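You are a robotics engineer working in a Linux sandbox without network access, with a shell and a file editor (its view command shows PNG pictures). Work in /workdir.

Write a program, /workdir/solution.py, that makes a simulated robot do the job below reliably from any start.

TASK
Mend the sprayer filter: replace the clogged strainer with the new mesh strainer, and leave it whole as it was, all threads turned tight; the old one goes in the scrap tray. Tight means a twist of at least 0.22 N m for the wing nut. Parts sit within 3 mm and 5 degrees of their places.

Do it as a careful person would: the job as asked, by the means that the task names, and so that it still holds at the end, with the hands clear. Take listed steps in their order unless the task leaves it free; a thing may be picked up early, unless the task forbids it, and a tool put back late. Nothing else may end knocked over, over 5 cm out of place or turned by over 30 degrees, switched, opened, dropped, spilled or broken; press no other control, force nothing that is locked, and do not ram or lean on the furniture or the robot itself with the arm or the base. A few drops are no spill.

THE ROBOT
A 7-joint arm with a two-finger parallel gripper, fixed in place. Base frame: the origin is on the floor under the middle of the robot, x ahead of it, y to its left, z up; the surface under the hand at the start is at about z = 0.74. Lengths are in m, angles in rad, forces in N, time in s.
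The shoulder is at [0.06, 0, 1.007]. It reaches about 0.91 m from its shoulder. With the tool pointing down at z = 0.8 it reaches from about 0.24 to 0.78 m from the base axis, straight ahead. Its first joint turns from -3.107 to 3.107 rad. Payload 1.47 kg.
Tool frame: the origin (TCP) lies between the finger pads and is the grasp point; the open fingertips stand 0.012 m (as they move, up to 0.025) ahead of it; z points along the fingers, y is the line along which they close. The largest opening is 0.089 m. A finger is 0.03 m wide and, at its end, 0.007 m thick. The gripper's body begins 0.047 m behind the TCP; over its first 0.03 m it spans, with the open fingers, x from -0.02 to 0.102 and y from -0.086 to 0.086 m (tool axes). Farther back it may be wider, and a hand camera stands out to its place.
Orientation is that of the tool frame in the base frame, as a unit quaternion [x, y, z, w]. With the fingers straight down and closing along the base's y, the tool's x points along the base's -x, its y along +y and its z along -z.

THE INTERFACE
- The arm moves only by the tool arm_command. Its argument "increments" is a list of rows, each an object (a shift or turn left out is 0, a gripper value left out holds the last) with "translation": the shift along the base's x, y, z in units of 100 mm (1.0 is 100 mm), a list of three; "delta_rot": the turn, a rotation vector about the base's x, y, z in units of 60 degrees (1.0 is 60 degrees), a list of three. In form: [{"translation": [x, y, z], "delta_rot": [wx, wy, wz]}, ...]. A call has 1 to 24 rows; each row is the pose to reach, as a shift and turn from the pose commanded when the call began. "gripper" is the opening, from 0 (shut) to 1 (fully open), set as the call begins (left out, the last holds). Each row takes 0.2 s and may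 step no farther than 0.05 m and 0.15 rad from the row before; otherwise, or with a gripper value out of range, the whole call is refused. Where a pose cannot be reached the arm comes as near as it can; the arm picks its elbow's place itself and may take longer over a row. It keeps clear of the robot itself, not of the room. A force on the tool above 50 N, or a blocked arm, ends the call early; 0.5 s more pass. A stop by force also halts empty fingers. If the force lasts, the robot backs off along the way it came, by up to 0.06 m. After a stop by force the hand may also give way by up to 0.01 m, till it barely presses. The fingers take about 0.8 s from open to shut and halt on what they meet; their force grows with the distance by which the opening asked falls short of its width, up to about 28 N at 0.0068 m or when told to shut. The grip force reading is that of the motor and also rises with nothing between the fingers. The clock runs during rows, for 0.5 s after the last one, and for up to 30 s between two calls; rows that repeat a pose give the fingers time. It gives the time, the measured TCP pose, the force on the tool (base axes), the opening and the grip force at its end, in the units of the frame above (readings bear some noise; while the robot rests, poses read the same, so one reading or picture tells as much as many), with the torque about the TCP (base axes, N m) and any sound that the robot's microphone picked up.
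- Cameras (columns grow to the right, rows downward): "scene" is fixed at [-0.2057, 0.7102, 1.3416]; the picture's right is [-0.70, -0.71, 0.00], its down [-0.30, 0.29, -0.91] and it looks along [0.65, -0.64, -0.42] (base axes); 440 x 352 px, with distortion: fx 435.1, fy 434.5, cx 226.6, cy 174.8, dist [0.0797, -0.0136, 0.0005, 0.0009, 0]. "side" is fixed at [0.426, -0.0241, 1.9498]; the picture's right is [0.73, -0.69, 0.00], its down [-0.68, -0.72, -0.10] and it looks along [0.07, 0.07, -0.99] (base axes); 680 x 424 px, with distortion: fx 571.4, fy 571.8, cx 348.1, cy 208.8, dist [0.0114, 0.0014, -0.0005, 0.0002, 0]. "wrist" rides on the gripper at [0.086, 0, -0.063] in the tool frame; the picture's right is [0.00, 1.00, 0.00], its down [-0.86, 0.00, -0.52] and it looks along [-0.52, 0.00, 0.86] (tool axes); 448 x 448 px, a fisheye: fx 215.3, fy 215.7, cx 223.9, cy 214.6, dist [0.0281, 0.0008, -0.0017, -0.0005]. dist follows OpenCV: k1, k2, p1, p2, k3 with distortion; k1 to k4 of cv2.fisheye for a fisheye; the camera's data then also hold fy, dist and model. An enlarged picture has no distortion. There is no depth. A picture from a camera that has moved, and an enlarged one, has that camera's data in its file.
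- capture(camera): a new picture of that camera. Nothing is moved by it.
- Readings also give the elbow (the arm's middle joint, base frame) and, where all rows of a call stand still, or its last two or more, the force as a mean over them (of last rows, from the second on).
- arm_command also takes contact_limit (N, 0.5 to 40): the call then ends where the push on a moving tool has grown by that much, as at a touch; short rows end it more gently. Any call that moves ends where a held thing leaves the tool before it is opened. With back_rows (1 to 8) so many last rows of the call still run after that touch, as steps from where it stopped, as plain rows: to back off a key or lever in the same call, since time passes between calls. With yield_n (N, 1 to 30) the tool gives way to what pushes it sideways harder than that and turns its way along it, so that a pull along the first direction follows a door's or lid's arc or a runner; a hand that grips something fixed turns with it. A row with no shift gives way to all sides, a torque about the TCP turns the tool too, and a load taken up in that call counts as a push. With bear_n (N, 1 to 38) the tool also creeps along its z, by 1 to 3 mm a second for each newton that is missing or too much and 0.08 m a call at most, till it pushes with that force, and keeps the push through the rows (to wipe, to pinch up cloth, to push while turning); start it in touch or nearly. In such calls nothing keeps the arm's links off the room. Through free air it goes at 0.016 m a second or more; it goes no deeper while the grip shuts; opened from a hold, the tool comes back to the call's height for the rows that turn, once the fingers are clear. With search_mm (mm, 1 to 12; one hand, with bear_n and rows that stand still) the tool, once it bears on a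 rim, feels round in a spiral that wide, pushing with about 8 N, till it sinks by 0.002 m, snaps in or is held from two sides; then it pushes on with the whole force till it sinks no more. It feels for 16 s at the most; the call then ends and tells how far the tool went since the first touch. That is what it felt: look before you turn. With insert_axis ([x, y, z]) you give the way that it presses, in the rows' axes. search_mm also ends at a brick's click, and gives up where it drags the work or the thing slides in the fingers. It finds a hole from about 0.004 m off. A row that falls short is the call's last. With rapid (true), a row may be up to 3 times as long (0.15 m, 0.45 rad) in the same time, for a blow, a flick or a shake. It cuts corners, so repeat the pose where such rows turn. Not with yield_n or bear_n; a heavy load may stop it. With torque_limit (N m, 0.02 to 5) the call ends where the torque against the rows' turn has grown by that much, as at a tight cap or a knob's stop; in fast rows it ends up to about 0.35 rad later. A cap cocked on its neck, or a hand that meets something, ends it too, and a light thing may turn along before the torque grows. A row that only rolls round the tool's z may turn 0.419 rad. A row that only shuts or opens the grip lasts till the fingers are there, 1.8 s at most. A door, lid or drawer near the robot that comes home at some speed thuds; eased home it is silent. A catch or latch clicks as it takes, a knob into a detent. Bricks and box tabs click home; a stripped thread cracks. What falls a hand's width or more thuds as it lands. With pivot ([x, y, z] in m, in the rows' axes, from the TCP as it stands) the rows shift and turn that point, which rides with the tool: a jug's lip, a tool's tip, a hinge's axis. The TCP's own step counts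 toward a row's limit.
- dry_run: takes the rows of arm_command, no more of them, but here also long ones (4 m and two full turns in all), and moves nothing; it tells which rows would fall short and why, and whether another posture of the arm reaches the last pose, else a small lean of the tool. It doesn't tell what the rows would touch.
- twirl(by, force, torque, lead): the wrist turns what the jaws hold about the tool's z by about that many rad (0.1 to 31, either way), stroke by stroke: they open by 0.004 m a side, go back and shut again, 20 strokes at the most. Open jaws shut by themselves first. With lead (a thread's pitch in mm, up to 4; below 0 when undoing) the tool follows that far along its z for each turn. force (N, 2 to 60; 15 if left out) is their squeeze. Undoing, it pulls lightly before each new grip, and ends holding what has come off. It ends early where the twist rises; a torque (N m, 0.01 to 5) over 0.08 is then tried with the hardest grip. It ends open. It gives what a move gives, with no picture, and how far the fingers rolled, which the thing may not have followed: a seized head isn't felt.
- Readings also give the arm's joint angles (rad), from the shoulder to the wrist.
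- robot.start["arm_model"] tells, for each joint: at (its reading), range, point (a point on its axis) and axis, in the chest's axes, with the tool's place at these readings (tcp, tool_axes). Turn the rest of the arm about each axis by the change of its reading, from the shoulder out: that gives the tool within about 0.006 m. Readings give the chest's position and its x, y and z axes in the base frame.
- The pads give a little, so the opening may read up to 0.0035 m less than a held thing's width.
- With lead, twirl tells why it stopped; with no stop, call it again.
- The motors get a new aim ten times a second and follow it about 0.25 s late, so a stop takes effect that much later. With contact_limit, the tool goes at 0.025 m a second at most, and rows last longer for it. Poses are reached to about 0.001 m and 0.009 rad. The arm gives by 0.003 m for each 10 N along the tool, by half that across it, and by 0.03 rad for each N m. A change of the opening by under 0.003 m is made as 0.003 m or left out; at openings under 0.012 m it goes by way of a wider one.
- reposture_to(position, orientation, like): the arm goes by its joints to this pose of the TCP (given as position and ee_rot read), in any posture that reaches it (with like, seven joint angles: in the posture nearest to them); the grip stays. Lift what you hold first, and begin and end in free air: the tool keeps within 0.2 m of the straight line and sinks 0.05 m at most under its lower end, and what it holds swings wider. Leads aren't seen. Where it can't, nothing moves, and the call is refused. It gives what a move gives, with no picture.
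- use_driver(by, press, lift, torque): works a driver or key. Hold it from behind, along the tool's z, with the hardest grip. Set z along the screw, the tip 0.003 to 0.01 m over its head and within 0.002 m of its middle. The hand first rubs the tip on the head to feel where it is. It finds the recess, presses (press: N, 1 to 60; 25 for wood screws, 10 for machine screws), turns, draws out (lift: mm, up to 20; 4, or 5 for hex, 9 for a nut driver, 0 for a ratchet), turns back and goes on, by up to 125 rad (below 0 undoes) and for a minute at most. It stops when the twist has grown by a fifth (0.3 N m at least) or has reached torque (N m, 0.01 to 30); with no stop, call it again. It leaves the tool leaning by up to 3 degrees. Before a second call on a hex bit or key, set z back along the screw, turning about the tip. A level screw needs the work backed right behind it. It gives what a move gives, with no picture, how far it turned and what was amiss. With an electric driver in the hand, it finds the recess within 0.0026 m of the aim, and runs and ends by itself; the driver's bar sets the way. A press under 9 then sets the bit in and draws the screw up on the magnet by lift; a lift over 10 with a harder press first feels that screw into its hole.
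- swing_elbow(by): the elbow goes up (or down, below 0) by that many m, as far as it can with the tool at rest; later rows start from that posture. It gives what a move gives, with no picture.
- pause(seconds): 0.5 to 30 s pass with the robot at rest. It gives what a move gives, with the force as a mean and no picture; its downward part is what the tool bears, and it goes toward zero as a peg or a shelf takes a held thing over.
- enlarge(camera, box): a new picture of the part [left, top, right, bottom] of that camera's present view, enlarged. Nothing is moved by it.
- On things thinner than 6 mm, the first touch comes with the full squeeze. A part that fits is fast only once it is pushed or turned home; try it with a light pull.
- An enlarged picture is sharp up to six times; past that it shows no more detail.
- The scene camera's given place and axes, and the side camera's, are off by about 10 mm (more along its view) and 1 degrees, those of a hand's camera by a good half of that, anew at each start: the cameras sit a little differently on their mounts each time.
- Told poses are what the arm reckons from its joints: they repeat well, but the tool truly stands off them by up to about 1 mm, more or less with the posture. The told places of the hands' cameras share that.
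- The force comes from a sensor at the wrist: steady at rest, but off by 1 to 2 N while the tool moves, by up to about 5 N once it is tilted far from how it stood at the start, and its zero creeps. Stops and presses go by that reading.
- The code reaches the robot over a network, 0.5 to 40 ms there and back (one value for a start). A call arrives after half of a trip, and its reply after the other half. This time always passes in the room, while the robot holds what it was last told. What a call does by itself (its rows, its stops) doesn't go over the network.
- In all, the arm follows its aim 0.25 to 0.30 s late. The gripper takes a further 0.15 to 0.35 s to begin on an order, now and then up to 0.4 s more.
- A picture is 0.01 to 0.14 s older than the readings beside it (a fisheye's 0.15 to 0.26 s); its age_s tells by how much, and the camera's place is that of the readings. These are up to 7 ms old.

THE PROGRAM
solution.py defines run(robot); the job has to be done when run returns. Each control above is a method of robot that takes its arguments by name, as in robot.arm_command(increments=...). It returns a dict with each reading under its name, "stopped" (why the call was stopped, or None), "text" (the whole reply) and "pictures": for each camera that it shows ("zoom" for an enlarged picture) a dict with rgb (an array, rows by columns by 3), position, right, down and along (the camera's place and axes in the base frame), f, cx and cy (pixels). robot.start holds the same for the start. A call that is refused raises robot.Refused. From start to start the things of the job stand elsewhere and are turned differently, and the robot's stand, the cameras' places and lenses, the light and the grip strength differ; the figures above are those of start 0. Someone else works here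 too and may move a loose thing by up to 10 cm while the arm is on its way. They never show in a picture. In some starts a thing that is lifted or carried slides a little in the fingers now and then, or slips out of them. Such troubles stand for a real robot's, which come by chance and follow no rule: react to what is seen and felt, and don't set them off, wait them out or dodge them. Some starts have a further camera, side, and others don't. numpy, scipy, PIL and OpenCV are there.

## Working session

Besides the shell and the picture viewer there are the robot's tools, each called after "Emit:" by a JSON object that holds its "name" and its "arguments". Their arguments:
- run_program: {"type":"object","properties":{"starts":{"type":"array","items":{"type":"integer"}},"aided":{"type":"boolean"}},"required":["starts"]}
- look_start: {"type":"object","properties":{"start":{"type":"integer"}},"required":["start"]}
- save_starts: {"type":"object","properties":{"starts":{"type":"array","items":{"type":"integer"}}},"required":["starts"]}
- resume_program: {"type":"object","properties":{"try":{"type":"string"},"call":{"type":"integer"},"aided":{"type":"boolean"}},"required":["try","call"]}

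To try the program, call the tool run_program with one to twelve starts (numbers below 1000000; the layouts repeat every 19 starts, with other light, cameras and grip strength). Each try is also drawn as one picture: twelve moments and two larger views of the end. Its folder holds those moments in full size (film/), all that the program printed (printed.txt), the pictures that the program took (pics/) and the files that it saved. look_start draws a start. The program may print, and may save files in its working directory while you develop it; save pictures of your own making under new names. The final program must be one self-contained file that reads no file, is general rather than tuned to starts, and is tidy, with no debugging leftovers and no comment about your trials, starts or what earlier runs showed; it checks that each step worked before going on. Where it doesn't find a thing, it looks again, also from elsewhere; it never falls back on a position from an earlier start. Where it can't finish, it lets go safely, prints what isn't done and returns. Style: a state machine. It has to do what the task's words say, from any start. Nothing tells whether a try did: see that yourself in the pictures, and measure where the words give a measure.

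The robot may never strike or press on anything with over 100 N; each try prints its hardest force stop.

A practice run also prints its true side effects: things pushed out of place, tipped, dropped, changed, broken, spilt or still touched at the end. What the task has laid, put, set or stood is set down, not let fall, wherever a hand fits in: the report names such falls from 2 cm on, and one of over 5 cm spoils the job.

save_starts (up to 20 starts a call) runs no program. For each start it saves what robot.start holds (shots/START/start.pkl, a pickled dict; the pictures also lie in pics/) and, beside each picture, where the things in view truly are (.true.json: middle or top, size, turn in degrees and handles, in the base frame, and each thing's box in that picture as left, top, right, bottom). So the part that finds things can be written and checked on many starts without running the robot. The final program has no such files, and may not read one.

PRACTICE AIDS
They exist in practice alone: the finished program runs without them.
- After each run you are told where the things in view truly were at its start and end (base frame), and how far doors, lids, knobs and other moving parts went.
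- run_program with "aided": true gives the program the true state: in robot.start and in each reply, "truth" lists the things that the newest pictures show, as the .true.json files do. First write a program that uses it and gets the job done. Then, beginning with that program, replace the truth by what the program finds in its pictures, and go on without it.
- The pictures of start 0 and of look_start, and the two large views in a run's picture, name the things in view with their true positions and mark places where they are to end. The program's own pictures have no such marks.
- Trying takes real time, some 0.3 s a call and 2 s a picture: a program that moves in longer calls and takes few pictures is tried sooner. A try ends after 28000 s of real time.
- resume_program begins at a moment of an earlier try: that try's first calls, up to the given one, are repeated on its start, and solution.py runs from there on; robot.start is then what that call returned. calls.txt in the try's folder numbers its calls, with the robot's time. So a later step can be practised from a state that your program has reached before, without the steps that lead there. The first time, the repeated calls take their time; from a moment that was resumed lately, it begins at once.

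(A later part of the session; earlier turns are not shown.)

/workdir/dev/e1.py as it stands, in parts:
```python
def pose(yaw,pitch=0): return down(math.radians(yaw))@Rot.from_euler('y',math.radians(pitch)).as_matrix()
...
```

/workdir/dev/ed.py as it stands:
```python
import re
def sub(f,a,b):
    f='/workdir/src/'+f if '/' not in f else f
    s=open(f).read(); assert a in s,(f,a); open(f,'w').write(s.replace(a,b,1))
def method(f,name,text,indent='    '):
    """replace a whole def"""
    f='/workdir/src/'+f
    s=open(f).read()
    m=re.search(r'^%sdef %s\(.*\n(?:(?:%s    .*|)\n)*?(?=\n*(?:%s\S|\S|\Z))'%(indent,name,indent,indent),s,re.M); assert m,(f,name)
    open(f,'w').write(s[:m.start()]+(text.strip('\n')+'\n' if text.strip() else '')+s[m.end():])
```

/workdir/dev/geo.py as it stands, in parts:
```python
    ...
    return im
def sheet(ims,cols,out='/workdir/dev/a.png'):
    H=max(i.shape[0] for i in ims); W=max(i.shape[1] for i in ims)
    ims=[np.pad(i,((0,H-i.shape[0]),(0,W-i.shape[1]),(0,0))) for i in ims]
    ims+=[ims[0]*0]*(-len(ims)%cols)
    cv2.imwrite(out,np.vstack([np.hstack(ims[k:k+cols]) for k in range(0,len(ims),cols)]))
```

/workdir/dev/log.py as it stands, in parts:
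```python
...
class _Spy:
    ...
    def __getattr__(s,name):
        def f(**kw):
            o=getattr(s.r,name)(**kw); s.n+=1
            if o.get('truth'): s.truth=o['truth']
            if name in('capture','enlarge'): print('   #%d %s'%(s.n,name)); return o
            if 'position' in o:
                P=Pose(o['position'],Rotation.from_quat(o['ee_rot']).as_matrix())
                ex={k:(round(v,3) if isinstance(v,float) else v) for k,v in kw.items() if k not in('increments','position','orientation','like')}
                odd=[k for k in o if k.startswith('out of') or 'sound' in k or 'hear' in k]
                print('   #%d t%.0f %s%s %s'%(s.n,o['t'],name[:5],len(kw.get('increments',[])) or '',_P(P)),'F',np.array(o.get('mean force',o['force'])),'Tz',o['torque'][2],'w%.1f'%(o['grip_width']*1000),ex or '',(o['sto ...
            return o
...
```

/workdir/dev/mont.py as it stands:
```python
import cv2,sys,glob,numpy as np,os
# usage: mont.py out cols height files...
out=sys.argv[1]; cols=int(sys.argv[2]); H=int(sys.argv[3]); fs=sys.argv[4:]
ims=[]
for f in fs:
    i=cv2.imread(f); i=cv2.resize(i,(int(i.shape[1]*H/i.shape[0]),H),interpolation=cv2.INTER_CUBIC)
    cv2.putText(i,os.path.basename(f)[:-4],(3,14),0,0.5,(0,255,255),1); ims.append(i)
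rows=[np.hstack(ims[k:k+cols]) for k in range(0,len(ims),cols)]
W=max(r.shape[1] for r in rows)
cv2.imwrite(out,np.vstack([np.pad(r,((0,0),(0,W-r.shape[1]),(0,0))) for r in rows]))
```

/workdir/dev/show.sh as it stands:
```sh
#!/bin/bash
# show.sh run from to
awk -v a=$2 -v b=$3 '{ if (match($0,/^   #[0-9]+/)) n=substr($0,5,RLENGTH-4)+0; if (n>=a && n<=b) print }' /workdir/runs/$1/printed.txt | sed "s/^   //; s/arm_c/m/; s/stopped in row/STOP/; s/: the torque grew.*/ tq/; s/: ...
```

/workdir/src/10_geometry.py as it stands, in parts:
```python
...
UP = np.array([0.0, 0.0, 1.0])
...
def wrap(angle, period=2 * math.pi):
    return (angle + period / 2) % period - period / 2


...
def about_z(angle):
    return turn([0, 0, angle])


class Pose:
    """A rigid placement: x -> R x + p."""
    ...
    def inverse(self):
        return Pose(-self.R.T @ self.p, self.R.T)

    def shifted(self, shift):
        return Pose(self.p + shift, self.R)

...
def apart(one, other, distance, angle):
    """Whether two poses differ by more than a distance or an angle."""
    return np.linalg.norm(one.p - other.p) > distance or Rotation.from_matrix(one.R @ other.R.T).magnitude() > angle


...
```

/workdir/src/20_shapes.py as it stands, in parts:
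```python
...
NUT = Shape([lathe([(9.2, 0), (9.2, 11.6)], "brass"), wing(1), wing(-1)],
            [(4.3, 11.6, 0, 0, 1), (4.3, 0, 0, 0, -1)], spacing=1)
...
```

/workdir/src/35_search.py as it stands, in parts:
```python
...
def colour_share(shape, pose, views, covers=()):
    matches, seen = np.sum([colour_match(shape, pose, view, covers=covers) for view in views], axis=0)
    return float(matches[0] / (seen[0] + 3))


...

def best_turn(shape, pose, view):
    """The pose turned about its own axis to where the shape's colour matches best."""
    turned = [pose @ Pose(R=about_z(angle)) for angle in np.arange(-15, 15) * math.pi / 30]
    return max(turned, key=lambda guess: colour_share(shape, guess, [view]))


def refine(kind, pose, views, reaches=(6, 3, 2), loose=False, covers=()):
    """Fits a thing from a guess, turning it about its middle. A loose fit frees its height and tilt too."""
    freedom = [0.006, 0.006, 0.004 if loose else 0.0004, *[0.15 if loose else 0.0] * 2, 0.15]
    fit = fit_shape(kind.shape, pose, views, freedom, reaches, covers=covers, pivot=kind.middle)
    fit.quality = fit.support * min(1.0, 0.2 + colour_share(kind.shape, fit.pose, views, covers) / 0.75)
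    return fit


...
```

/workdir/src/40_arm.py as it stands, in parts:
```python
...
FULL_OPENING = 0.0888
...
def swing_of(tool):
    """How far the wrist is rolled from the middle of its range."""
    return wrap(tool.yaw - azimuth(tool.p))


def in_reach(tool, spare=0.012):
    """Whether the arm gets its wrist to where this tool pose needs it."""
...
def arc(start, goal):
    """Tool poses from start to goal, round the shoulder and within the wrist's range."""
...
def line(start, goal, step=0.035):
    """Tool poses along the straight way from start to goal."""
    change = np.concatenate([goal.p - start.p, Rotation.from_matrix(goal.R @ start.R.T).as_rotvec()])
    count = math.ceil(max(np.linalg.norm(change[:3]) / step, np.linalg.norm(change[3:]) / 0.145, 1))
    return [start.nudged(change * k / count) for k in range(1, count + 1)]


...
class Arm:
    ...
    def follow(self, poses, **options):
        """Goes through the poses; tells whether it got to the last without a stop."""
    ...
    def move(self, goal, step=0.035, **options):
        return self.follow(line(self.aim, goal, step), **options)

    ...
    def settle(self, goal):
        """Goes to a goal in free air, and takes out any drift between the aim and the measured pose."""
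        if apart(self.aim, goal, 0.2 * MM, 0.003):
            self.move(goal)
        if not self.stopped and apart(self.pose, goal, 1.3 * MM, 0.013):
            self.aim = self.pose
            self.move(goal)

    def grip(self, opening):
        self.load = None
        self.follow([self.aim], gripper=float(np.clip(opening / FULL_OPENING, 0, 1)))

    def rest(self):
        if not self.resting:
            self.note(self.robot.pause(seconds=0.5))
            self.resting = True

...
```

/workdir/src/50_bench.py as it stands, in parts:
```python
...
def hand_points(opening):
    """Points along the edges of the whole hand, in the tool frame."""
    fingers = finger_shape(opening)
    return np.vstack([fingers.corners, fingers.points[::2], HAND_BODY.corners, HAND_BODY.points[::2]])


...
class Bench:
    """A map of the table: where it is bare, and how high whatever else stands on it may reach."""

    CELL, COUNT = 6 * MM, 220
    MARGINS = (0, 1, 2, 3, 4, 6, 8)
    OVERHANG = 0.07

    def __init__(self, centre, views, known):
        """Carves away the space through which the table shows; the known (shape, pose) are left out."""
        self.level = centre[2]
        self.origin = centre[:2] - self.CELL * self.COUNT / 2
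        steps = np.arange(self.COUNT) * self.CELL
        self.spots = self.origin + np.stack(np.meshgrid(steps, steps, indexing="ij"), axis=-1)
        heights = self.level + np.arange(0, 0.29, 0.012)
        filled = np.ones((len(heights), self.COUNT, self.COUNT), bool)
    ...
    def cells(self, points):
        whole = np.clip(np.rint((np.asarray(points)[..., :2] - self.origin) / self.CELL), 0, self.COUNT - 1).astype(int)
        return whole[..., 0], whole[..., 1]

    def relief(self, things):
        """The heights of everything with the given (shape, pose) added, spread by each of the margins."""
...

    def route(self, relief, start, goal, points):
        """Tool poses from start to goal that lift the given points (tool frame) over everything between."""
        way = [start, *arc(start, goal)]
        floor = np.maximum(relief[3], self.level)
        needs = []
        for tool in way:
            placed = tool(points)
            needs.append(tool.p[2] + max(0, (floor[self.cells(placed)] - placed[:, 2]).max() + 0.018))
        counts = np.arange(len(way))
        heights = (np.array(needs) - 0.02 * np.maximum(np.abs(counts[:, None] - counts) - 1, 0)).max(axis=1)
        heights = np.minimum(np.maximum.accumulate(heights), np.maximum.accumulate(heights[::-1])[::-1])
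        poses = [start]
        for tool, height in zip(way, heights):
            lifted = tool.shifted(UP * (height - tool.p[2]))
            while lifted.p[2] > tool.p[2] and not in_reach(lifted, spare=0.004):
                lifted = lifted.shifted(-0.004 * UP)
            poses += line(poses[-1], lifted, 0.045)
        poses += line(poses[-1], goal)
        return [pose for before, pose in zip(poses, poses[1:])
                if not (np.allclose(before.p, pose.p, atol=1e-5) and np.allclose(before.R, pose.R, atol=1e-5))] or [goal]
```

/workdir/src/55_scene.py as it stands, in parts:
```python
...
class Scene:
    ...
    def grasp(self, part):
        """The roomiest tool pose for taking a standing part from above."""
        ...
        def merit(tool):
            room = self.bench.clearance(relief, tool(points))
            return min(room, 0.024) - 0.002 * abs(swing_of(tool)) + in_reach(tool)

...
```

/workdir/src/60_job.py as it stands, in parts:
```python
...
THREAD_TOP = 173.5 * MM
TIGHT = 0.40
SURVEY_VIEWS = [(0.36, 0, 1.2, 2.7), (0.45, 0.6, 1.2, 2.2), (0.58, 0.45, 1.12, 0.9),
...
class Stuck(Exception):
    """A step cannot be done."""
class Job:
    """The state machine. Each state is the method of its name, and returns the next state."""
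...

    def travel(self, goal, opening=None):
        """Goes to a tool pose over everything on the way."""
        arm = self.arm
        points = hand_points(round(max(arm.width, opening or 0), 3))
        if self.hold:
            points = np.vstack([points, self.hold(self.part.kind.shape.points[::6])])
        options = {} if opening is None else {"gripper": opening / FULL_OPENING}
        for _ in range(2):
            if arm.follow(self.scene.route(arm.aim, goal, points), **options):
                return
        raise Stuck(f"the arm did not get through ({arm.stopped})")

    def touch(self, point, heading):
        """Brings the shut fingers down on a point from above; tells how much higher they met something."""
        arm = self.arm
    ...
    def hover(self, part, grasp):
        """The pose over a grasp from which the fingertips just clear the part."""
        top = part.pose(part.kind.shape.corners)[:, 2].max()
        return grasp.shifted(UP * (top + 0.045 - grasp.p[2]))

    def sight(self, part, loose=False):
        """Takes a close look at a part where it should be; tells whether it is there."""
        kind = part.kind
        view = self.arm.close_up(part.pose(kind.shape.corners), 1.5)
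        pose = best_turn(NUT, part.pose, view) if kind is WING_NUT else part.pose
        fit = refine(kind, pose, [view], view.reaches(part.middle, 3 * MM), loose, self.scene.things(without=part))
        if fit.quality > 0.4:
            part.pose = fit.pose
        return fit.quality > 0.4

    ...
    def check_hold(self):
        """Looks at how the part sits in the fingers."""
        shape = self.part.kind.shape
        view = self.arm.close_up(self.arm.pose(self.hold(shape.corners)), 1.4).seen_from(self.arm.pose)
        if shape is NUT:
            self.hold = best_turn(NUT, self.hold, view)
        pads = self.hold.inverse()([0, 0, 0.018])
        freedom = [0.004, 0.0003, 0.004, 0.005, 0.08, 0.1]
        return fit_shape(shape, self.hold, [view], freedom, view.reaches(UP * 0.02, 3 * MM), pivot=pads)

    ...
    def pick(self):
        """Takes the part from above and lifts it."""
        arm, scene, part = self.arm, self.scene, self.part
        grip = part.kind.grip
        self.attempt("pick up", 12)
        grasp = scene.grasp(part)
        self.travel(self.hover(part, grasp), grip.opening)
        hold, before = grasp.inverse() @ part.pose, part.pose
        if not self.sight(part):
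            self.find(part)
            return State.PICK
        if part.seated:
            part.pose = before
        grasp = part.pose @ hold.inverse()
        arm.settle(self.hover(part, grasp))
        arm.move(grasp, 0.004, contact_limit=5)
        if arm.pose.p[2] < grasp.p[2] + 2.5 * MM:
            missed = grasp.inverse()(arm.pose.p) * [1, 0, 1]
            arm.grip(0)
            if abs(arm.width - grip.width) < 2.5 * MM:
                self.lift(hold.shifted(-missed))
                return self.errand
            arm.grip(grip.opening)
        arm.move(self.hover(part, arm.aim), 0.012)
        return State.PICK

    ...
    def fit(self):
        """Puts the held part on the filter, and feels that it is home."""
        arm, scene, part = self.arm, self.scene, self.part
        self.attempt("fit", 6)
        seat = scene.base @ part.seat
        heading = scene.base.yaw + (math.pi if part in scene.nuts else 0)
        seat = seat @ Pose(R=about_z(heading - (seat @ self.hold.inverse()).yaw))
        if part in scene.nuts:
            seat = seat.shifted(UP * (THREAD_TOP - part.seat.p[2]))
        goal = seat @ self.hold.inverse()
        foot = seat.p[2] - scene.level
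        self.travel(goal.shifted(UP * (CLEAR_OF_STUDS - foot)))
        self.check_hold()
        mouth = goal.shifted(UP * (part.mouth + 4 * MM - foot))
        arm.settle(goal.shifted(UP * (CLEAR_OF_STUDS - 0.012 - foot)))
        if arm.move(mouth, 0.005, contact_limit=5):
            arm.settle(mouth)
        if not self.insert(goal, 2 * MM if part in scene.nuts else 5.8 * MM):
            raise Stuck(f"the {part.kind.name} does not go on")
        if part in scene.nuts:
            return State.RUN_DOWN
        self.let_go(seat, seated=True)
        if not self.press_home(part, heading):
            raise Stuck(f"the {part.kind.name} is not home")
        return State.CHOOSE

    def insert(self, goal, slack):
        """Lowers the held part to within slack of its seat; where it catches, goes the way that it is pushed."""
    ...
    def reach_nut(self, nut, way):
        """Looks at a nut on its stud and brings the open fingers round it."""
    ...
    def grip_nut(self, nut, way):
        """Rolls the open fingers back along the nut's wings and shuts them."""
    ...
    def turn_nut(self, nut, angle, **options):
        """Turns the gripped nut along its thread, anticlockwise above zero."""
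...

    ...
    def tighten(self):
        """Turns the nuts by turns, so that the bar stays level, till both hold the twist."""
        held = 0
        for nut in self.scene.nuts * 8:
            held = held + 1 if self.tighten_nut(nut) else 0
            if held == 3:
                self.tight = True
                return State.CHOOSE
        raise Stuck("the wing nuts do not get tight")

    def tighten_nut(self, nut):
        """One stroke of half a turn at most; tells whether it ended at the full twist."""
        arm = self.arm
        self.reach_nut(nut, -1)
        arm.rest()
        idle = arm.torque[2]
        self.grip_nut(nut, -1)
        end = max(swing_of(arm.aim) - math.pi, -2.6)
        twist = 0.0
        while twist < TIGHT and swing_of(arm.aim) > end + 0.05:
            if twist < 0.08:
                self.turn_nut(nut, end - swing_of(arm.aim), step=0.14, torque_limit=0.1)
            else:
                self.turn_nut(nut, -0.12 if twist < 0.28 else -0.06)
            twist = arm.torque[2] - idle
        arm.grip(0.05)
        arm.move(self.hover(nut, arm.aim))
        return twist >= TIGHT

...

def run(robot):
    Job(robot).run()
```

```bash
cd /workdir && grep -c SEARCH runs/022_start*/printed.txt; python3 - <<'E'
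import sys; sys.path.insert(0,'/workdir/dev')
from ed import *
method('35_search.py','best_turn','''
def best_turn(shape, pose, view, span):
    """The pose turned about its own axis, by span at most, to where the shape's colour matches best."""
    turned = [pose @ Pose(R=about_z(angle)) for angle in np.arange(-span, span + 0.01, 0.1)]
    return max(turned, key=lambda guess: colour_share(shape, guess, [view]))
''','')
sub('35_search.py','''    freedom = [0.006, 0.006, 0.004 if loose else 0.0004, *[0.15 if loose else 0.0] * 2, 0.15]
''','''    turns = 0.15 if kind.period or abs(pose.R[2, 2]) < 0.95 else 0.0
    freedom = [0.006, 0.006, 0.004 if loose else 0.0004, *[0.15 if loose else 0.0] * 2, turns]
''')
sub('60_job.py','best_turn(NUT, part.pose, view) if','best_turn(NUT, part.pose, view, 1.6) if')
sub('60_job.py','best_turn(NUT, self.hold, view)','best_turn(NUT, self.hold, view, 0.5)')
sub('60_job.py','0.005, 0.08, 0.1]','0.005, 0.08, 0.1 if shape is NUT else 0]')
method('60_job.py','travel','''
    def travel(self, goal, opening=None):
        """Goes to a tool pose over everything on the way, opening the fingers meanwhile."""
        arm = self.arm
        widest = max(arm.width, opening or 0)
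        points = np.vstack([hand_points(round(widest * share, 3)) for share in (0, 0.5, 1)])
        if self.hold:
            points = np.vstack([points, self.hold(self.part.kind.shape.points[::6])])
        options = {} if opening is None else {"gripper": opening / FULL_OPENING}
        for _ in range(2):
            if arm.follow(self.scene.route(arm.aim, goal, points), **options):
                return
        raise Stuck(f"the arm did not get through ({arm.stopped})")
''')
method('50_bench.py','route','''
    def route(self, relief, start, goal, points):
        """Tool poses from start to goal that lift the given points (tool frame) over everything between."""
        way = [start, *arc(start, goal)]
        floor = np.maximum(relief[3], self.level)
        rises = [max(0, (floor[self.cells(tool(points))] - tool(points)[:, 2]).max() + 0.018) for tool in way]
        cruise = max(tool.p[2] + rise for tool, rise in zip(way, rises))
        if np.linalg.norm((goal.p - start.p)[:2]) > 0.03:
            cruise = max(cruise, self.level + self.HEADROOM - (points @ goal.R[2]).min())
        lifted = [tool.shifted(UP * (cruise - tool.p[2])) for tool in way]
        for number, tool in enumerate(way):
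            while lifted[number].p[2] > tool.p[2] and not in_reach(lifted[number], spare=0.004):
                lifted[number] = lifted[number].shifted(-0.004 * UP)
        poses = line(start, lifted[0])
        for tool in [lifted[0], *lifted[1:], lifted[-1]]:
            poses += line(poses[-1], tool, 0.045)
        return poses + line(poses[-1], goal)
''')
sub('50_bench.py','    OVERHANG = 0.07\n','    OVERHANG, HEADROOM = 0.07, 0.125\n')
sub('55_scene.py','''            return min(room, 0.024) - 0.002 * abs(swing_of(tool)) + in_reach(tool)''','''            askew = abs(wrap(tool.yaw - part.pose.yaw, math.pi)) > 0.1
            return min(room, 0.024) - 0.002 * abs(swing_of(tool)) - 0.008 * askew + in_reach(tool)''')
sub('60_job.py','''        grasp = part.pose @ hold.inverse()
        arm.settle(self.hover(part, grasp))
''','''        grasp = scene.grasp(part)
        hold = grasp.inverse() @ part.pose
        if apart(arm.aim, self.hover(part, grasp), 0.01, 0.3):
            self.travel(self.hover(part, grasp))
        arm.settle(self.hover(part, grasp))
''')
sub('60_job.py','''        grasp = scene.grasp(part)
        self.travel(self.hover(part, grasp), grip.opening)
        hold, before = grasp.inverse() @ part.pose, part.pose
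''','''        self.travel(self.hover(part, scene.grasp(part)), grip.opening)
        before = part.pose
''')
sub('60_job.py','''        heading = scene.base.yaw + (math.pi if part in scene.nuts else 0)
''','''        flipped = part in scene.nuts or math.cos(self.hold.yaw) < 0
        heading = scene.base.yaw + math.pi * flipped
''')
method('60_job.py','tighten_nut','''
    def tighten_nut(self, nut):
        """One stroke of half a turn at most; tells whether it ended at the full twist."""
        arm = self.arm
        self.reach_nut(nut, -1)
        arm.rest()
        idle = arm.torque[2]
        self.grip_nut(nut, -1)
        twist = 0.0
        if not self.turn_nut(nut, max(-math.pi, -1.6 - swing_of(arm.aim)), step=0.14, torque_limit=0.1):
            while twist < TIGHT and swing_of(arm.aim) > -2.7:
                self.turn_nut(nut, -0.07 if twist < 0.28 else -0.04)
                twist = arm.torque[2] - idle
        arm.grip(0.05)
        arm.move(self.hover(nut, arm.aim))
        return twist >= TIGHT
''')
sub('60_job.py','TIGHT = 0.40','TIGHT = 0.38')
s=open('/workdir/dev/log.py').read()
s=s.replace('''def run(robot):
    Job(_Spy(robot)).run()
    print('.\\n'*12)
''','''import builtins,traceback
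_LOG=open('log.txt','w')
def print(*a,**k):
    builtins.print(*a,file=_LOG,flush=True)
    if str(a[0]).startswith(('Not done','The filter','  SLIP')): builtins.print(*a)
def run(robot):
    Job(_Spy(robot)).run()
''')
s=s.replace("(o['stopped'] or '')[:70]","(o['stopped'] or '')[:150]")
open('/workdir/dev/log.py','w').write(s)
E
sed -i 's/printed.txt/log.txt/' dev/show.sh; dev/build.sh src/*.py dev/log.py
```

```text
runs/022_start0/printed.txt:3
runs/022_start1/printed.txt:3
runs/022_start2/printed.txt:3
1536 solution.py
```

Emit:
{"name": "run_program", "arguments": {"starts": [3,5,6,7,8,9,10,11]}}

```text
start 3: the program ran to its end; ended at 569 s after 381 calls; force stops 0; side effects: none; picture: runs/023_start3/film.png
truly, at the start (base frame, m): mesh strainer middle [0.531, -0.033, 0.778], turned 118.0 degrees; filter housing middle [0.52, 0.12, 0.84], turned -90.0 degrees; clamp bar middle [0.52, 0.12, 0.9], turned -90.0 degrees; wing nut middle [0.52, 0.168, 0.919], turned -90.0 degrees; wing nut middle [0.52, 0.072, 0.919], turned -90.0 degrees; scrap tray top [0.554, 0.404, 0.744], turned -50.0 degrees; scrap tray middle [0.554, 0.404, 0.76], turned -50.0 degrees
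truly, at the end (base frame, m): mesh strainer middle [0.521, 0.12, 0.832], turned -17.0 degrees; strainer stopper middle [0.521, 0.12, 0.875], turned -90.0 degrees; filter housing middle [0.507, -0.082, 0.765], turned 120.0 degrees; clamp bar middle [0.418, 0.306, 0.746], turned -150.0 degrees; wing nut middle [0.382, 0.197, 0.753], turned -165.0 degrees; wing nut middle [0.652, 0.197, 0.753], turned -150.0 degrees; clogged strainer middle [0.557, 0.404, 0.782], turned -150.0 degrees; scrap tray top [0.554, 0.404, 0.744], turned -50.0 degrees; peg block middle [0.514, -0.156, 0.758], turned -78.0 degrees; leaflet middle [0.757, -0.171, 0.873], turned -75.0 degrees
Not done: the housing slipped.

start 5: the program ran to its end; ended at 901 s after 573 calls; force stops 0; side effects: none; picture: runs/023_start5/film.png
truly, at the start (base frame, m): mesh strainer middle [0.432, -0.174, 0.778], turned 53.0 degrees; filter housing middle [0.52, 0.02, 0.84], turned -90.0 degrees; clamp bar middle [0.52, 0.02, 0.9], turned -90.0 degrees; wing nut middle [0.52, 0.068, 0.919], turned -90.0 degrees; wing nut middle [0.52, -0.028, 0.919], turned -90.0 degrees; scrap tray top [0.407, 0.269, 0.744], turned -117.0 degrees; peg block middle [0.51, -0.25, 0.758], turned -82.0 degrees
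truly, at the end (base frame, m): mesh strainer middle [0.519, 0.019, 0.832], turned 13.0 degrees; filter housing middle [0.52, 0.02, 0.84], turned -90.0 degrees; clamp bar middle [0.521, 0.02, 0.9], turned -90.0 degrees; wing nut middle [0.52, 0.068, 0.919], turned -85.0 degrees; wing nut middle [0.52, -0.028, 0.919], turned 83.0 degrees; clogged strainer middle [0.408, 0.27, 0.782], turned -150.0 degrees; scrap tray top [0.407, 0.269, 0.744], turned -117.0 degrees; peg block middle [0.51, -0.25, 0.758], turned -82.0 degrees; leaflet middle [0.751, -0.276, 0.873], turned -97.0 degrees
The filter is mended.

start 6: the program ran to its end; ended at 410 s after 259 calls; force stops 0; side effects: sf bowl is still touched; picture: runs/023_start6/film.png
truly, at the start (base frame, m): mesh strainer middle [0.285, 0.45, 0.778], turned 75.0 degrees; filter housing middle [0.389, 0.488, 0.84], turned -45.0 degrees; clamp bar middle [0.389, 0.488, 0.9], turned -45.0 degrees; wing nut middle [0.355, 0.522, 0.919], turned -45.0 degrees; wing nut middle [0.423, 0.454, 0.919], turned -45.0 degrees; scrap tray top [0.152, 0.698, 0.744], turned -65.0 degrees
truly, at the end (base frame, m): mesh strainer middle [0.285, 0.45, 0.778], turned 75.0 degrees; strainer stopper middle [0.389, 0.488, 0.875], turned -45.0 degrees; filter housing middle [0.494, 0.335, 0.831], turned 121.0 degrees; clamp bar middle [0.43, 0.206, 0.746], turned 120.0 degrees; wing nut middle [0.197, 0.511, 0.753], turned -86.0 degrees; wing nut middle [0.342, 0.278, 0.753], turned -124.0 degrees; clogged strainer middle [0.389, 0.488, 0.832], turned -45.0 degrees; scrap tray top [0.152, 0.698, 0.744], turned -65.0 degrees; peg block middle [0.573, 0.29, 0.758], turned -37.0 degrees; leaflet middle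 [0.779, 0.48, 0.873], turned -59.0 degrees
Not done: could not put aside the housing.

start 7: the program ran to its end; ended at 885 s after 564 calls; force stops 0; side effects: none; picture: runs/023_start7/film.png
truly, at the start (base frame, m): mesh strainer middle [0.587, -0.263, 0.778], turned 5.0 degrees; filter housing middle [0.52, 0.07, 0.84], turned -90.0 degrees; clamp bar middle [0.52, 0.07, 0.9], turned -90.0 degrees; wing nut middle [0.52, 0.118, 0.919], turned -90.0 degrees; wing nut middle [0.52, 0.022, 0.919], turned -90.0 degrees; scrap tray top [0.589, 0.343, 0.744], turned -85.0 degrees; peg block middle [0.51, -0.2, 0.758], turned -82.0 degrees
truly, at the end (base frame, m): mesh strainer middle [0.52, 0.069, 0.832], turned -152.0 degrees; filter housing middle [0.521, 0.07, 0.84], turned -90.0 degrees; clamp bar middle [0.52, 0.069, 0.9], turned -90.0 degrees; wing nut middle [0.52, 0.118, 0.919], turned -87.0 degrees; wing nut middle [0.52, 0.022, 0.919], turned -98.0 degrees; clogged strainer middle [0.59, 0.343, 0.782], turned -150.0 degrees; scrap tray top [0.589, 0.343, 0.744], turned -85.0 degrees; peg block middle [0.51, -0.2, 0.758], turned -82.0 degrees
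The filter is mended.

start 8: the program ran to its end; ended at 881 s after 550 calls; force stops 0; side effects: none; picture: runs/023_start8/film.png
truly, at the start (base frame, m): mesh strainer middle [0.459, -0.068, 0.778], turned 145.0 degrees; filter housing middle [0.52, 0.07, 0.84], turned -90.0 degrees; clamp bar middle [0.52, 0.07, 0.9], turned -90.0 degrees; wing nut middle [0.52, 0.118, 0.919], turned -90.0 degrees; wing nut middle [0.52, 0.022, 0.919], turned -90.0 degrees; scrap tray top [0.628, 0.371, 0.744], turned -107.0 degrees
truly, at the end (base frame, m): mesh strainer middle [0.52, 0.07, 0.832], turned 55.0 degrees; filter housing middle [0.52, 0.071, 0.84], turned -90.0 degrees; clamp bar middle [0.52, 0.07, 0.9], turned -90.0 degrees; wing nut middle [0.52, 0.118, 0.919], turned -87.0 degrees; wing nut middle [0.52, 0.022, 0.919], turned -101.0 degrees; clogged strainer middle [0.626, 0.372, 0.782], turned -151.0 degrees; scrap tray top [0.628, 0.371, 0.744], turned -107.0 degrees; peg block middle [0.51, -0.2, 0.758], turned -82.0 degrees; leaflet middle [0.747, -0.277, 0.873], turned -95.0 degrees
The filter is mended.

start 9: the program ran to its end; ended at 609 s after 385 calls; force stops 0; side effects: none; picture: runs/023_start9/film.png
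truly, at the start (base frame, m): mesh strainer middle [0.653, 0.039, 0.778], turned -179.0 degrees; filter housing middle [0.57, 0.07, 0.84], turned -90.0 degrees; clamp bar middle [0.57, 0.07, 0.9], turned -90.0 degrees; wing nut middle [0.57, 0.118, 0.919], turned -90.0 degrees; wing nut middle [0.57, 0.022, 0.919], turned -90.0 degrees; scrap tray top [0.483, 0.307, 0.744], turned -67.0 degrees; scrap tray middle [0.483, 0.307, 0.76], turned -67.0 degrees
truly, at the end (base frame, m): mesh strainer middle [0.569, 0.069, 0.832], turned 92.0 degrees; filter housing middle [0.57, 0.071, 0.84], turned -90.0 degrees; clamp bar middle [0.57, 0.07, 0.9], turned -90.0 degrees; wing nut middle [0.415, 0.148, 0.753], turned -152.0 degrees; wing nut middle [0.432, -0.013, 0.753], turned 114.0 degrees; clogged strainer middle [0.484, 0.307, 0.782], turned -149.0 degrees; scrap tray top [0.483, 0.307, 0.744], turned -67.0 degrees; peg block middle [0.56, -0.2, 0.758], turned -82.0 degrees; scrap tray middle [0.483, 0.307, 0.76], turned -67.0 degrees
Not done: the wing nut slipped.

start 10: the program ran to its end; ended at 898 s after 563 calls; force stops 0; side effects: none; picture: runs/023_start10/film.png
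truly, at the start (base frame, m): mesh strainer middle [0.589, 0.367, 0.778], turned 90.0 degrees; filter housing middle [0.46, 0.488, 0.84], turned -45.0 degrees; clamp bar middle [0.46, 0.488, 0.9], turned -45.0 degrees; wing nut middle [0.426, 0.522, 0.919], turned -45.0 degrees; wing nut middle [0.493, 0.454, 0.919], turned -45.0 degrees; scrap tray top [0.261, 0.6, 0.744], turned -67.0 degrees
truly, at the end (base frame, m): mesh strainer middle [0.459, 0.489, 0.832], turned 45.0 degrees; filter housing middle [0.459, 0.488, 0.84], turned -45.0 degrees; clamp bar middle [0.46, 0.488, 0.9], turned -45.0 degrees; wing nut middle [0.426, 0.522, 0.919], turned -44.0 degrees; wing nut middle [0.493, 0.454, 0.919], turned -54.0 degrees; clogged strainer middle [0.259, 0.599, 0.782], turned -125.0 degrees; scrap tray top [0.261, 0.6, 0.744], turned -67.0 degrees; peg block middle [0.643, 0.29, 0.758], turned -37.0 degrees; scrap tray middle [0.261, 0.6, 0.76], turned -67.0 degrees
The filter is mended.

start 11: the program ran to its end; ended at 576 s after 362 calls; force stops 0; side effects: sf nut1 is still touched; picture: runs/023_start11/film.png
truly, at the start (base frame, m): mesh strainer middle [0.481, 0.007, 0.778], turned 179.0 degrees; filter housing middle [0.47, 0.17, 0.84], turned -90.0 degrees; clamp bar middle [0.47, 0.17, 0.9], turned -90.0 degrees; wing nut middle [0.47, 0.218, 0.919], turned -90.0 degrees; wing nut middle [0.47, 0.122, 0.919], turned -90.0 degrees; scrap tray top [0.433, 0.5, 0.744], turned -114.0 degrees
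truly, at the end (base frame, m): mesh strainer middle [0.47, 0.169, 0.832], turned 81.0 degrees; filter housing middle [0.471, 0.17, 0.84], turned -90.0 degrees; clamp bar middle [0.47, 0.169, 0.9], turned -90.0 degrees; wing nut middle [0.602, 0.212, 0.753], turned -159.0 degrees; wing nut middle [0.331, 0.246, 0.754], turned -155.0 degrees; clogged strainer middle [0.433, 0.501, 0.782], turned -119.0 degrees; scrap tray top [0.433, 0.5, 0.744], turned -114.0 degrees; scrap tray middle [0.433, 0.5, 0.76], turned -114.0 degrees; peg block middle [0.46, -0.1, 0.758], turned -82.0 degrees
Not done: the wing nut slipped.
```

```bash
cd /workdir; for s in 3 9 11; do n=$(grep -o '^   #[0-9]*' runs/023_start$s/log.txt | tail -1 | tr -dc 0-9); echo "== $s"; dev/show.sh 023_start$s $((n-13)) $n 230; done; echo == 6; dev/show.sh 023_start6 205 232; grep -H "SEARCH\|False" runs/023*/log.txt | grep -v "filter\|tray" | cut -c1-150; python3 dev/mont.py dev/a.png 4 400 runs/023_start{3,9,11,6}/map.png $(for s in 3 9 11 6; do ls runs/023_start$s/pics/*wrist.png | tail -1; done)
```

```text
== 3
#368 t553 m9 (519.9 120.2 911.3 y90.0 t0.5) F [0.2 0.3 0.9] Tz -0.03 w0.0 {cl: 3} STOP 7 touch
 TOUCH -0.3
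#369 t553 m1 (519.7 120.2 941.0 y90.0 t0.5) F [ 0.1 -0.3 0.1] Tz -0.03 w0.0 
STATE CHOOSE stopper #369
STATE PICK housing #369
#370 t558 m18 (365.9 -37.1 893.0 y-0.3 t0.2) F [0.2 0.3 0. ] Tz -0.01 w73.7 {g: 0.833} 
 SIGHT housing loose (364.9 -36.2 740.0 y179.9 t0.0) d(tool) [-0.6 -0.55 0.41] dyaw 0.0 sup 0.54 q 0.54 True
#373 t559 m1 (364.7 -36.2 893.1 y-0.3 t0.3) F [ 0.2 0.2 -0.3] Tz -0.02 w73.7 
#374 t563 m14 (364.7 -36.4 837.9 y-0.3 t0.3) F [0.1 0.2 0.3] Tz -0.02 w73.7 {cl: 5} 
#375 t564 m1 (364.5 -36.1 837.9 y-0.3 t0.3) F [0.19 0.21 0.49] Tz -0.01 w50.9 {g: 0.0} 
#376 t566 m3 (364.1 -36.3 858.1 y-0.3 t0.3) F [ 0.2 0.1 -1.6] Tz -0.02 w50.9 
 HOLD housing d [ 0.4 -0.22 -0.78] rot [-0.02 0.35 0. ] sup 0.66
STATE FIT housing #378
#379 t568 m21 (364.9 -36.6 976.5 y-0.2 t0.3) F [ 0.3 -0.1 0.3] Tz -0.02 w28.8 STOP 4: the held thing left the tool; the commanded pose is now the measured one 
STATE RECOVER housing #379
STATE GIVE_UP housing #379
Not done: the housing slipped.
#381 capture
== 9
#372 t593 m1 (569.5 70.1 960.3 y89.9 t0.4) F [0.1 0.1 0.4] Tz 0.0 w0.0 
STATE CHOOSE clamp bar #372
STATE PICK wing nut #372
#373 t597 m21 (432.2 -14.0 872.2 y-29.8 t0.2) F [0.4 0.2 0.5] Tz 0.01 w36.0 {g: 0.405} 
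#374 t598 m2 (431.7 -14.5 810.8 y-29.8 t0.2) F [0.1 0.3 0.4] Tz 0.01 w36.0 {g: 0.405} 
 SIGHT wing nut loose (432.3 -13.9 740.3 y-34.1 t0.0) d(tool) [-0.05 0.03 -0.11] dyaw -4.3 sup 0.72 q 0.72 True
#377 t600 m1 (431.9 -14.4 810.8 y-33.9 t0.3) F [0.2 0.3 0.4] Tz 0.01 w36.0 
#378 t603 m11 (432.2 -14.4 767.7 y-33.8 t0.3) F [0. 0.2 0.6] Tz 0.01 w36.0 {cl: 5} 
#379 t604 m1 (432.2 -14.4 767.6 y-33.8 t0.3) F [0.03 0.2 0.57] Tz 0.0 w18.7 {g: 0.0} 
#380 t606 m3 (431.8 -14.5 787.8 y-33.7 t0.3) F [0.2 0.2 0.2] Tz 0.0 w18.7 
 HOLD wing nut d [ 1.77 -0.19 -2.14] rot [-0.03 -1.23 0.31] sup 0.73
STATE FIT wing nut #382
#383 t608 m21 (435.3 -13.3 970.4 y-30.9 t0.2) F [ 0.3 -0.1 0.5] Tz 0.0 w0.0 STOP 8: the held thing left the tool; the commanded pose is now the measured one [(heard, thud)]
STATE RECOVER wing nut #383
STATE GIVE_UP wing nut #383
Not done: the wing nut slipped.
#385 capture
== 11
#349 t558 m3 (469.4 168.0 950.7 y90.2 t0.4) F [-0.7 -0.1 -0.4] Tz -0.01 w48.3 
#350 t560 m1 (469.5 168.1 950.7 y90.2 t0.4) F [-0.64 -0.02 -0.3 ] Tz -0.01 w0.0 {g: 0.0} 
#351 t561 m3 (469.0 169.4 937.2 y89.7 t0.2) F [-1.1 0.2 -0.5] Tz 0.01 w0.0 {cl: 4} 
#352 t563 m9 (469.1 169.4 929.5 y89.7 t0.2) F [-0.6 0.2 -0.4] Tz 0.01 w0.0 {cl: 3} STOP 7 touch
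 TOUCH -0.4
#353 t564 m1 (469.0 169.3 959.3 y89.6 t0.2) F [-0.6 -0.2 -0.3] Tz 0.0 w0.0 
STATE CHOOSE clamp bar #353
STATE PICK wing nut #353
#354 t568 m17 (330.8 246.9 809.8 y24.8 t0.2) F [-0.6 0. -0.8] Tz 0.0 w36.1 {g: 0.405} 
 SIGHT wing nut loose (331.0 247.2 740.0 y24.5 t0.0) d(tool) [-0.22 -0.27 -0.3 ] dyaw -0.1 sup 0.71 q 0.71 True
#357 t570 m1 (331.0 246.8 810.0 y24.7 t0.3) F [-0.7 -0.1 -0.6] Tz 0.0 w36.1 
#358 t572 m11 (330.7 246.9 767.9 y24.8 t0.2) F [-0.6 -0.1 -0.3] Tz 0.0 w36.1 {cl: 5} 
#359 t574 m1 (330.7 246.9 767.9 y24.8 t0.2) F [-0.54 -0.17 -0.31] Tz 0.0 w18.6 {g: 0.0} 
#360 t575 m3 (330.6 246.7 787.6 y24.8 t0.2) F [-0.6 -0.4 -0.9] Tz -0.01 w4.6 STOP 3: the held thing left the tool; the commanded pose is now the measured one 
STATE RECOVER wing nut #360
STATE GIVE_UP wing nut #360
Not done: the wing nut slipped.
#362 capture
== 6
#205 t328 m8 (387.7 487.8 919.9 y134.7 t0.3) F [-0.5 0. -0.2] Tz 0.01 w48.0 {cl: 5} 
#206 t329 m1 (387.8 488.0 919.7 y134.7 t0.3) F [-0.42 0.06 -0.2 ] Tz 0.0 w25.9 {g: 0.0} 
#207 t330 m5 (388.2 487.6 969.3 y134.8 t0.3) F [-0.6 -0.1 -1.5] Tz 0.0 w25.9 
 HOLD clamp bar d [-0.1 -0.14 -0.18] rot [ 0.02 -0.6 0. ] sup 0.90
STATE PARK clamp bar #209
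#210 t337 m21 (436.7 268.1 968.0 y-13.2 t0.3) F [-0.4 0. -1.7] Tz 0.01 w25.9 
#211 t340 m12 (429.9 204.8 825.2 y-60.1 t0.1) F [-0.4 0.2 -1.1] Tz 0.01 w25.9 
 HOLD clamp bar d [ 0.01 -0.08 -0.33] rot [ 0. -0.54 0. ] sup 0.88
#214 t344 m11 (430.5 205.3 771.1 y-60.0 t0.1) F [-0.3 0.3 -0.8] Tz 0.01 w25.9 {cl: 4} 
#215 t345 m9 (430.8 205.0 765.7 y-60.1 t0.3) F [-0.3 0.6 -0.7] Tz 0.02 w25.9 {cl: 2.5} STOP 6 touch
#216 t346 m1 (430.8 205.0 765.6 y-60.1 t0.3) F [-0.28 0.41 -0.22] Tz 0.0 w48.3 {g: 0.541} 
#217 t348 m3 (430.1 204.7 796.2 y-60.1 t0.3) F [-0.4 0.1 -0.2] Tz 0.0 w48.3 
STATE CHOOSE clamp bar #217
STATE PICK housing #217
#218 t352 m21 (428.3 370.7 964.3 y57.0 t0.4) F [-0.1 -0.2 -0.2] Tz 0.0 w74.4 {g: 0.833} 
#219 t355 m12 (388.4 488.5 939.3 y135.1 t0.3) F [-0.2 0.2 0.1] Tz 0.0 w74.4 {g: 0.833} 
 SIGHT housing seated (388.9 487.6 785.2 y-45.0 t0.0) d(tool) [-0.37 -0.15 0.61] dyaw 0.0 sup 0.67 q 0.67 True
#222 t360 m14 (388.7 487.5 883.7 y135.0 t0.3) F [-0.2 0.1 -0.2] Tz 0.0 w74.4 {cl: 5} 
#223 t362 m1 (388.8 487.5 883.7 y135.0 t0.3) F [ 0. 0.33 -0.2 ] Tz 0.0 w50.9 {g: 0.0} 
#224 t366 m16 (388.1 488.1 1040.0 y135.1 t0.2) F [-0.4 0.3 -1.9] Tz -0.01 w49.9 
 HOLD housing d [-0.78 0.02 0.85] rot [-0.02 0.37 0. ] sup 0.41
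STATE PARK housing #226
#227 t372 m21 (465.1 385.1 1039.9 y-13.0 t0.3) F [-0.6 0.3 -2.1] Tz 0.0 w49.9 
#228 t375 m12 (484.6 350.4 897.9 y-59.9 t0.1) F [-0.1 0.1 -1.8] Tz 0.0 w49.9 
 HOLD housing d [22.04 -0.11 -1.24] rot [-0.05 12.5 0. ] sup 0.27
#231 t378 m11 (484.2 350.5 867.0 y-59.8 t0.3) F [-0.7 0.1 -0.1] Tz 0.0 w49.9 {cl: 4} STOP 9 touch
#232 t379 m1 (484.3 349.7 897.8 y-59.8 t0.3) F [-0.5 0.5 -1.9] Tz 0.0 w49.9 
STATE PARK housing #232
runs/023_start10/log.txt:  SEARCH mesh strainer ('(588.8 367.5 739.4 y0.0 t0.0)', 0.85)
runs/023_start11/log.txt:  SEARCH mesh strainer ('(479.8 6.4 739.3 y0.0 t0.0)', 0.8)
runs/023_start3/log.txt:  SEARCH mesh strainer ('(531.1 -32.9 739.9 y0.0 t0.0)', 0.77)
runs/023_start5/log.txt:  SEARCH mesh strainer ('(432.3 -174.1 739.8 y0.0 t0.0)', 0.84)
runs/023_start6/log.txt:  SEARCH mesh strainer ('(285.1 450.6 738.9 y0.0 t0.0)', 0.84)
runs/023_start7/log.txt:  SEARCH mesh strainer ('(586.4 -263.1 739.7 y0.0 t0.0)', 0.82)
runs/023_start8/log.txt:  SEARCH mesh strainer ('(458.8 -68.1 739.9 y0.0 t0.0)', 0.8)
runs/023_start9/log.txt:  SEARCH mesh strainer ('(652.5 38.2 739.5 y0.0 t0.0)', 0.71)
```

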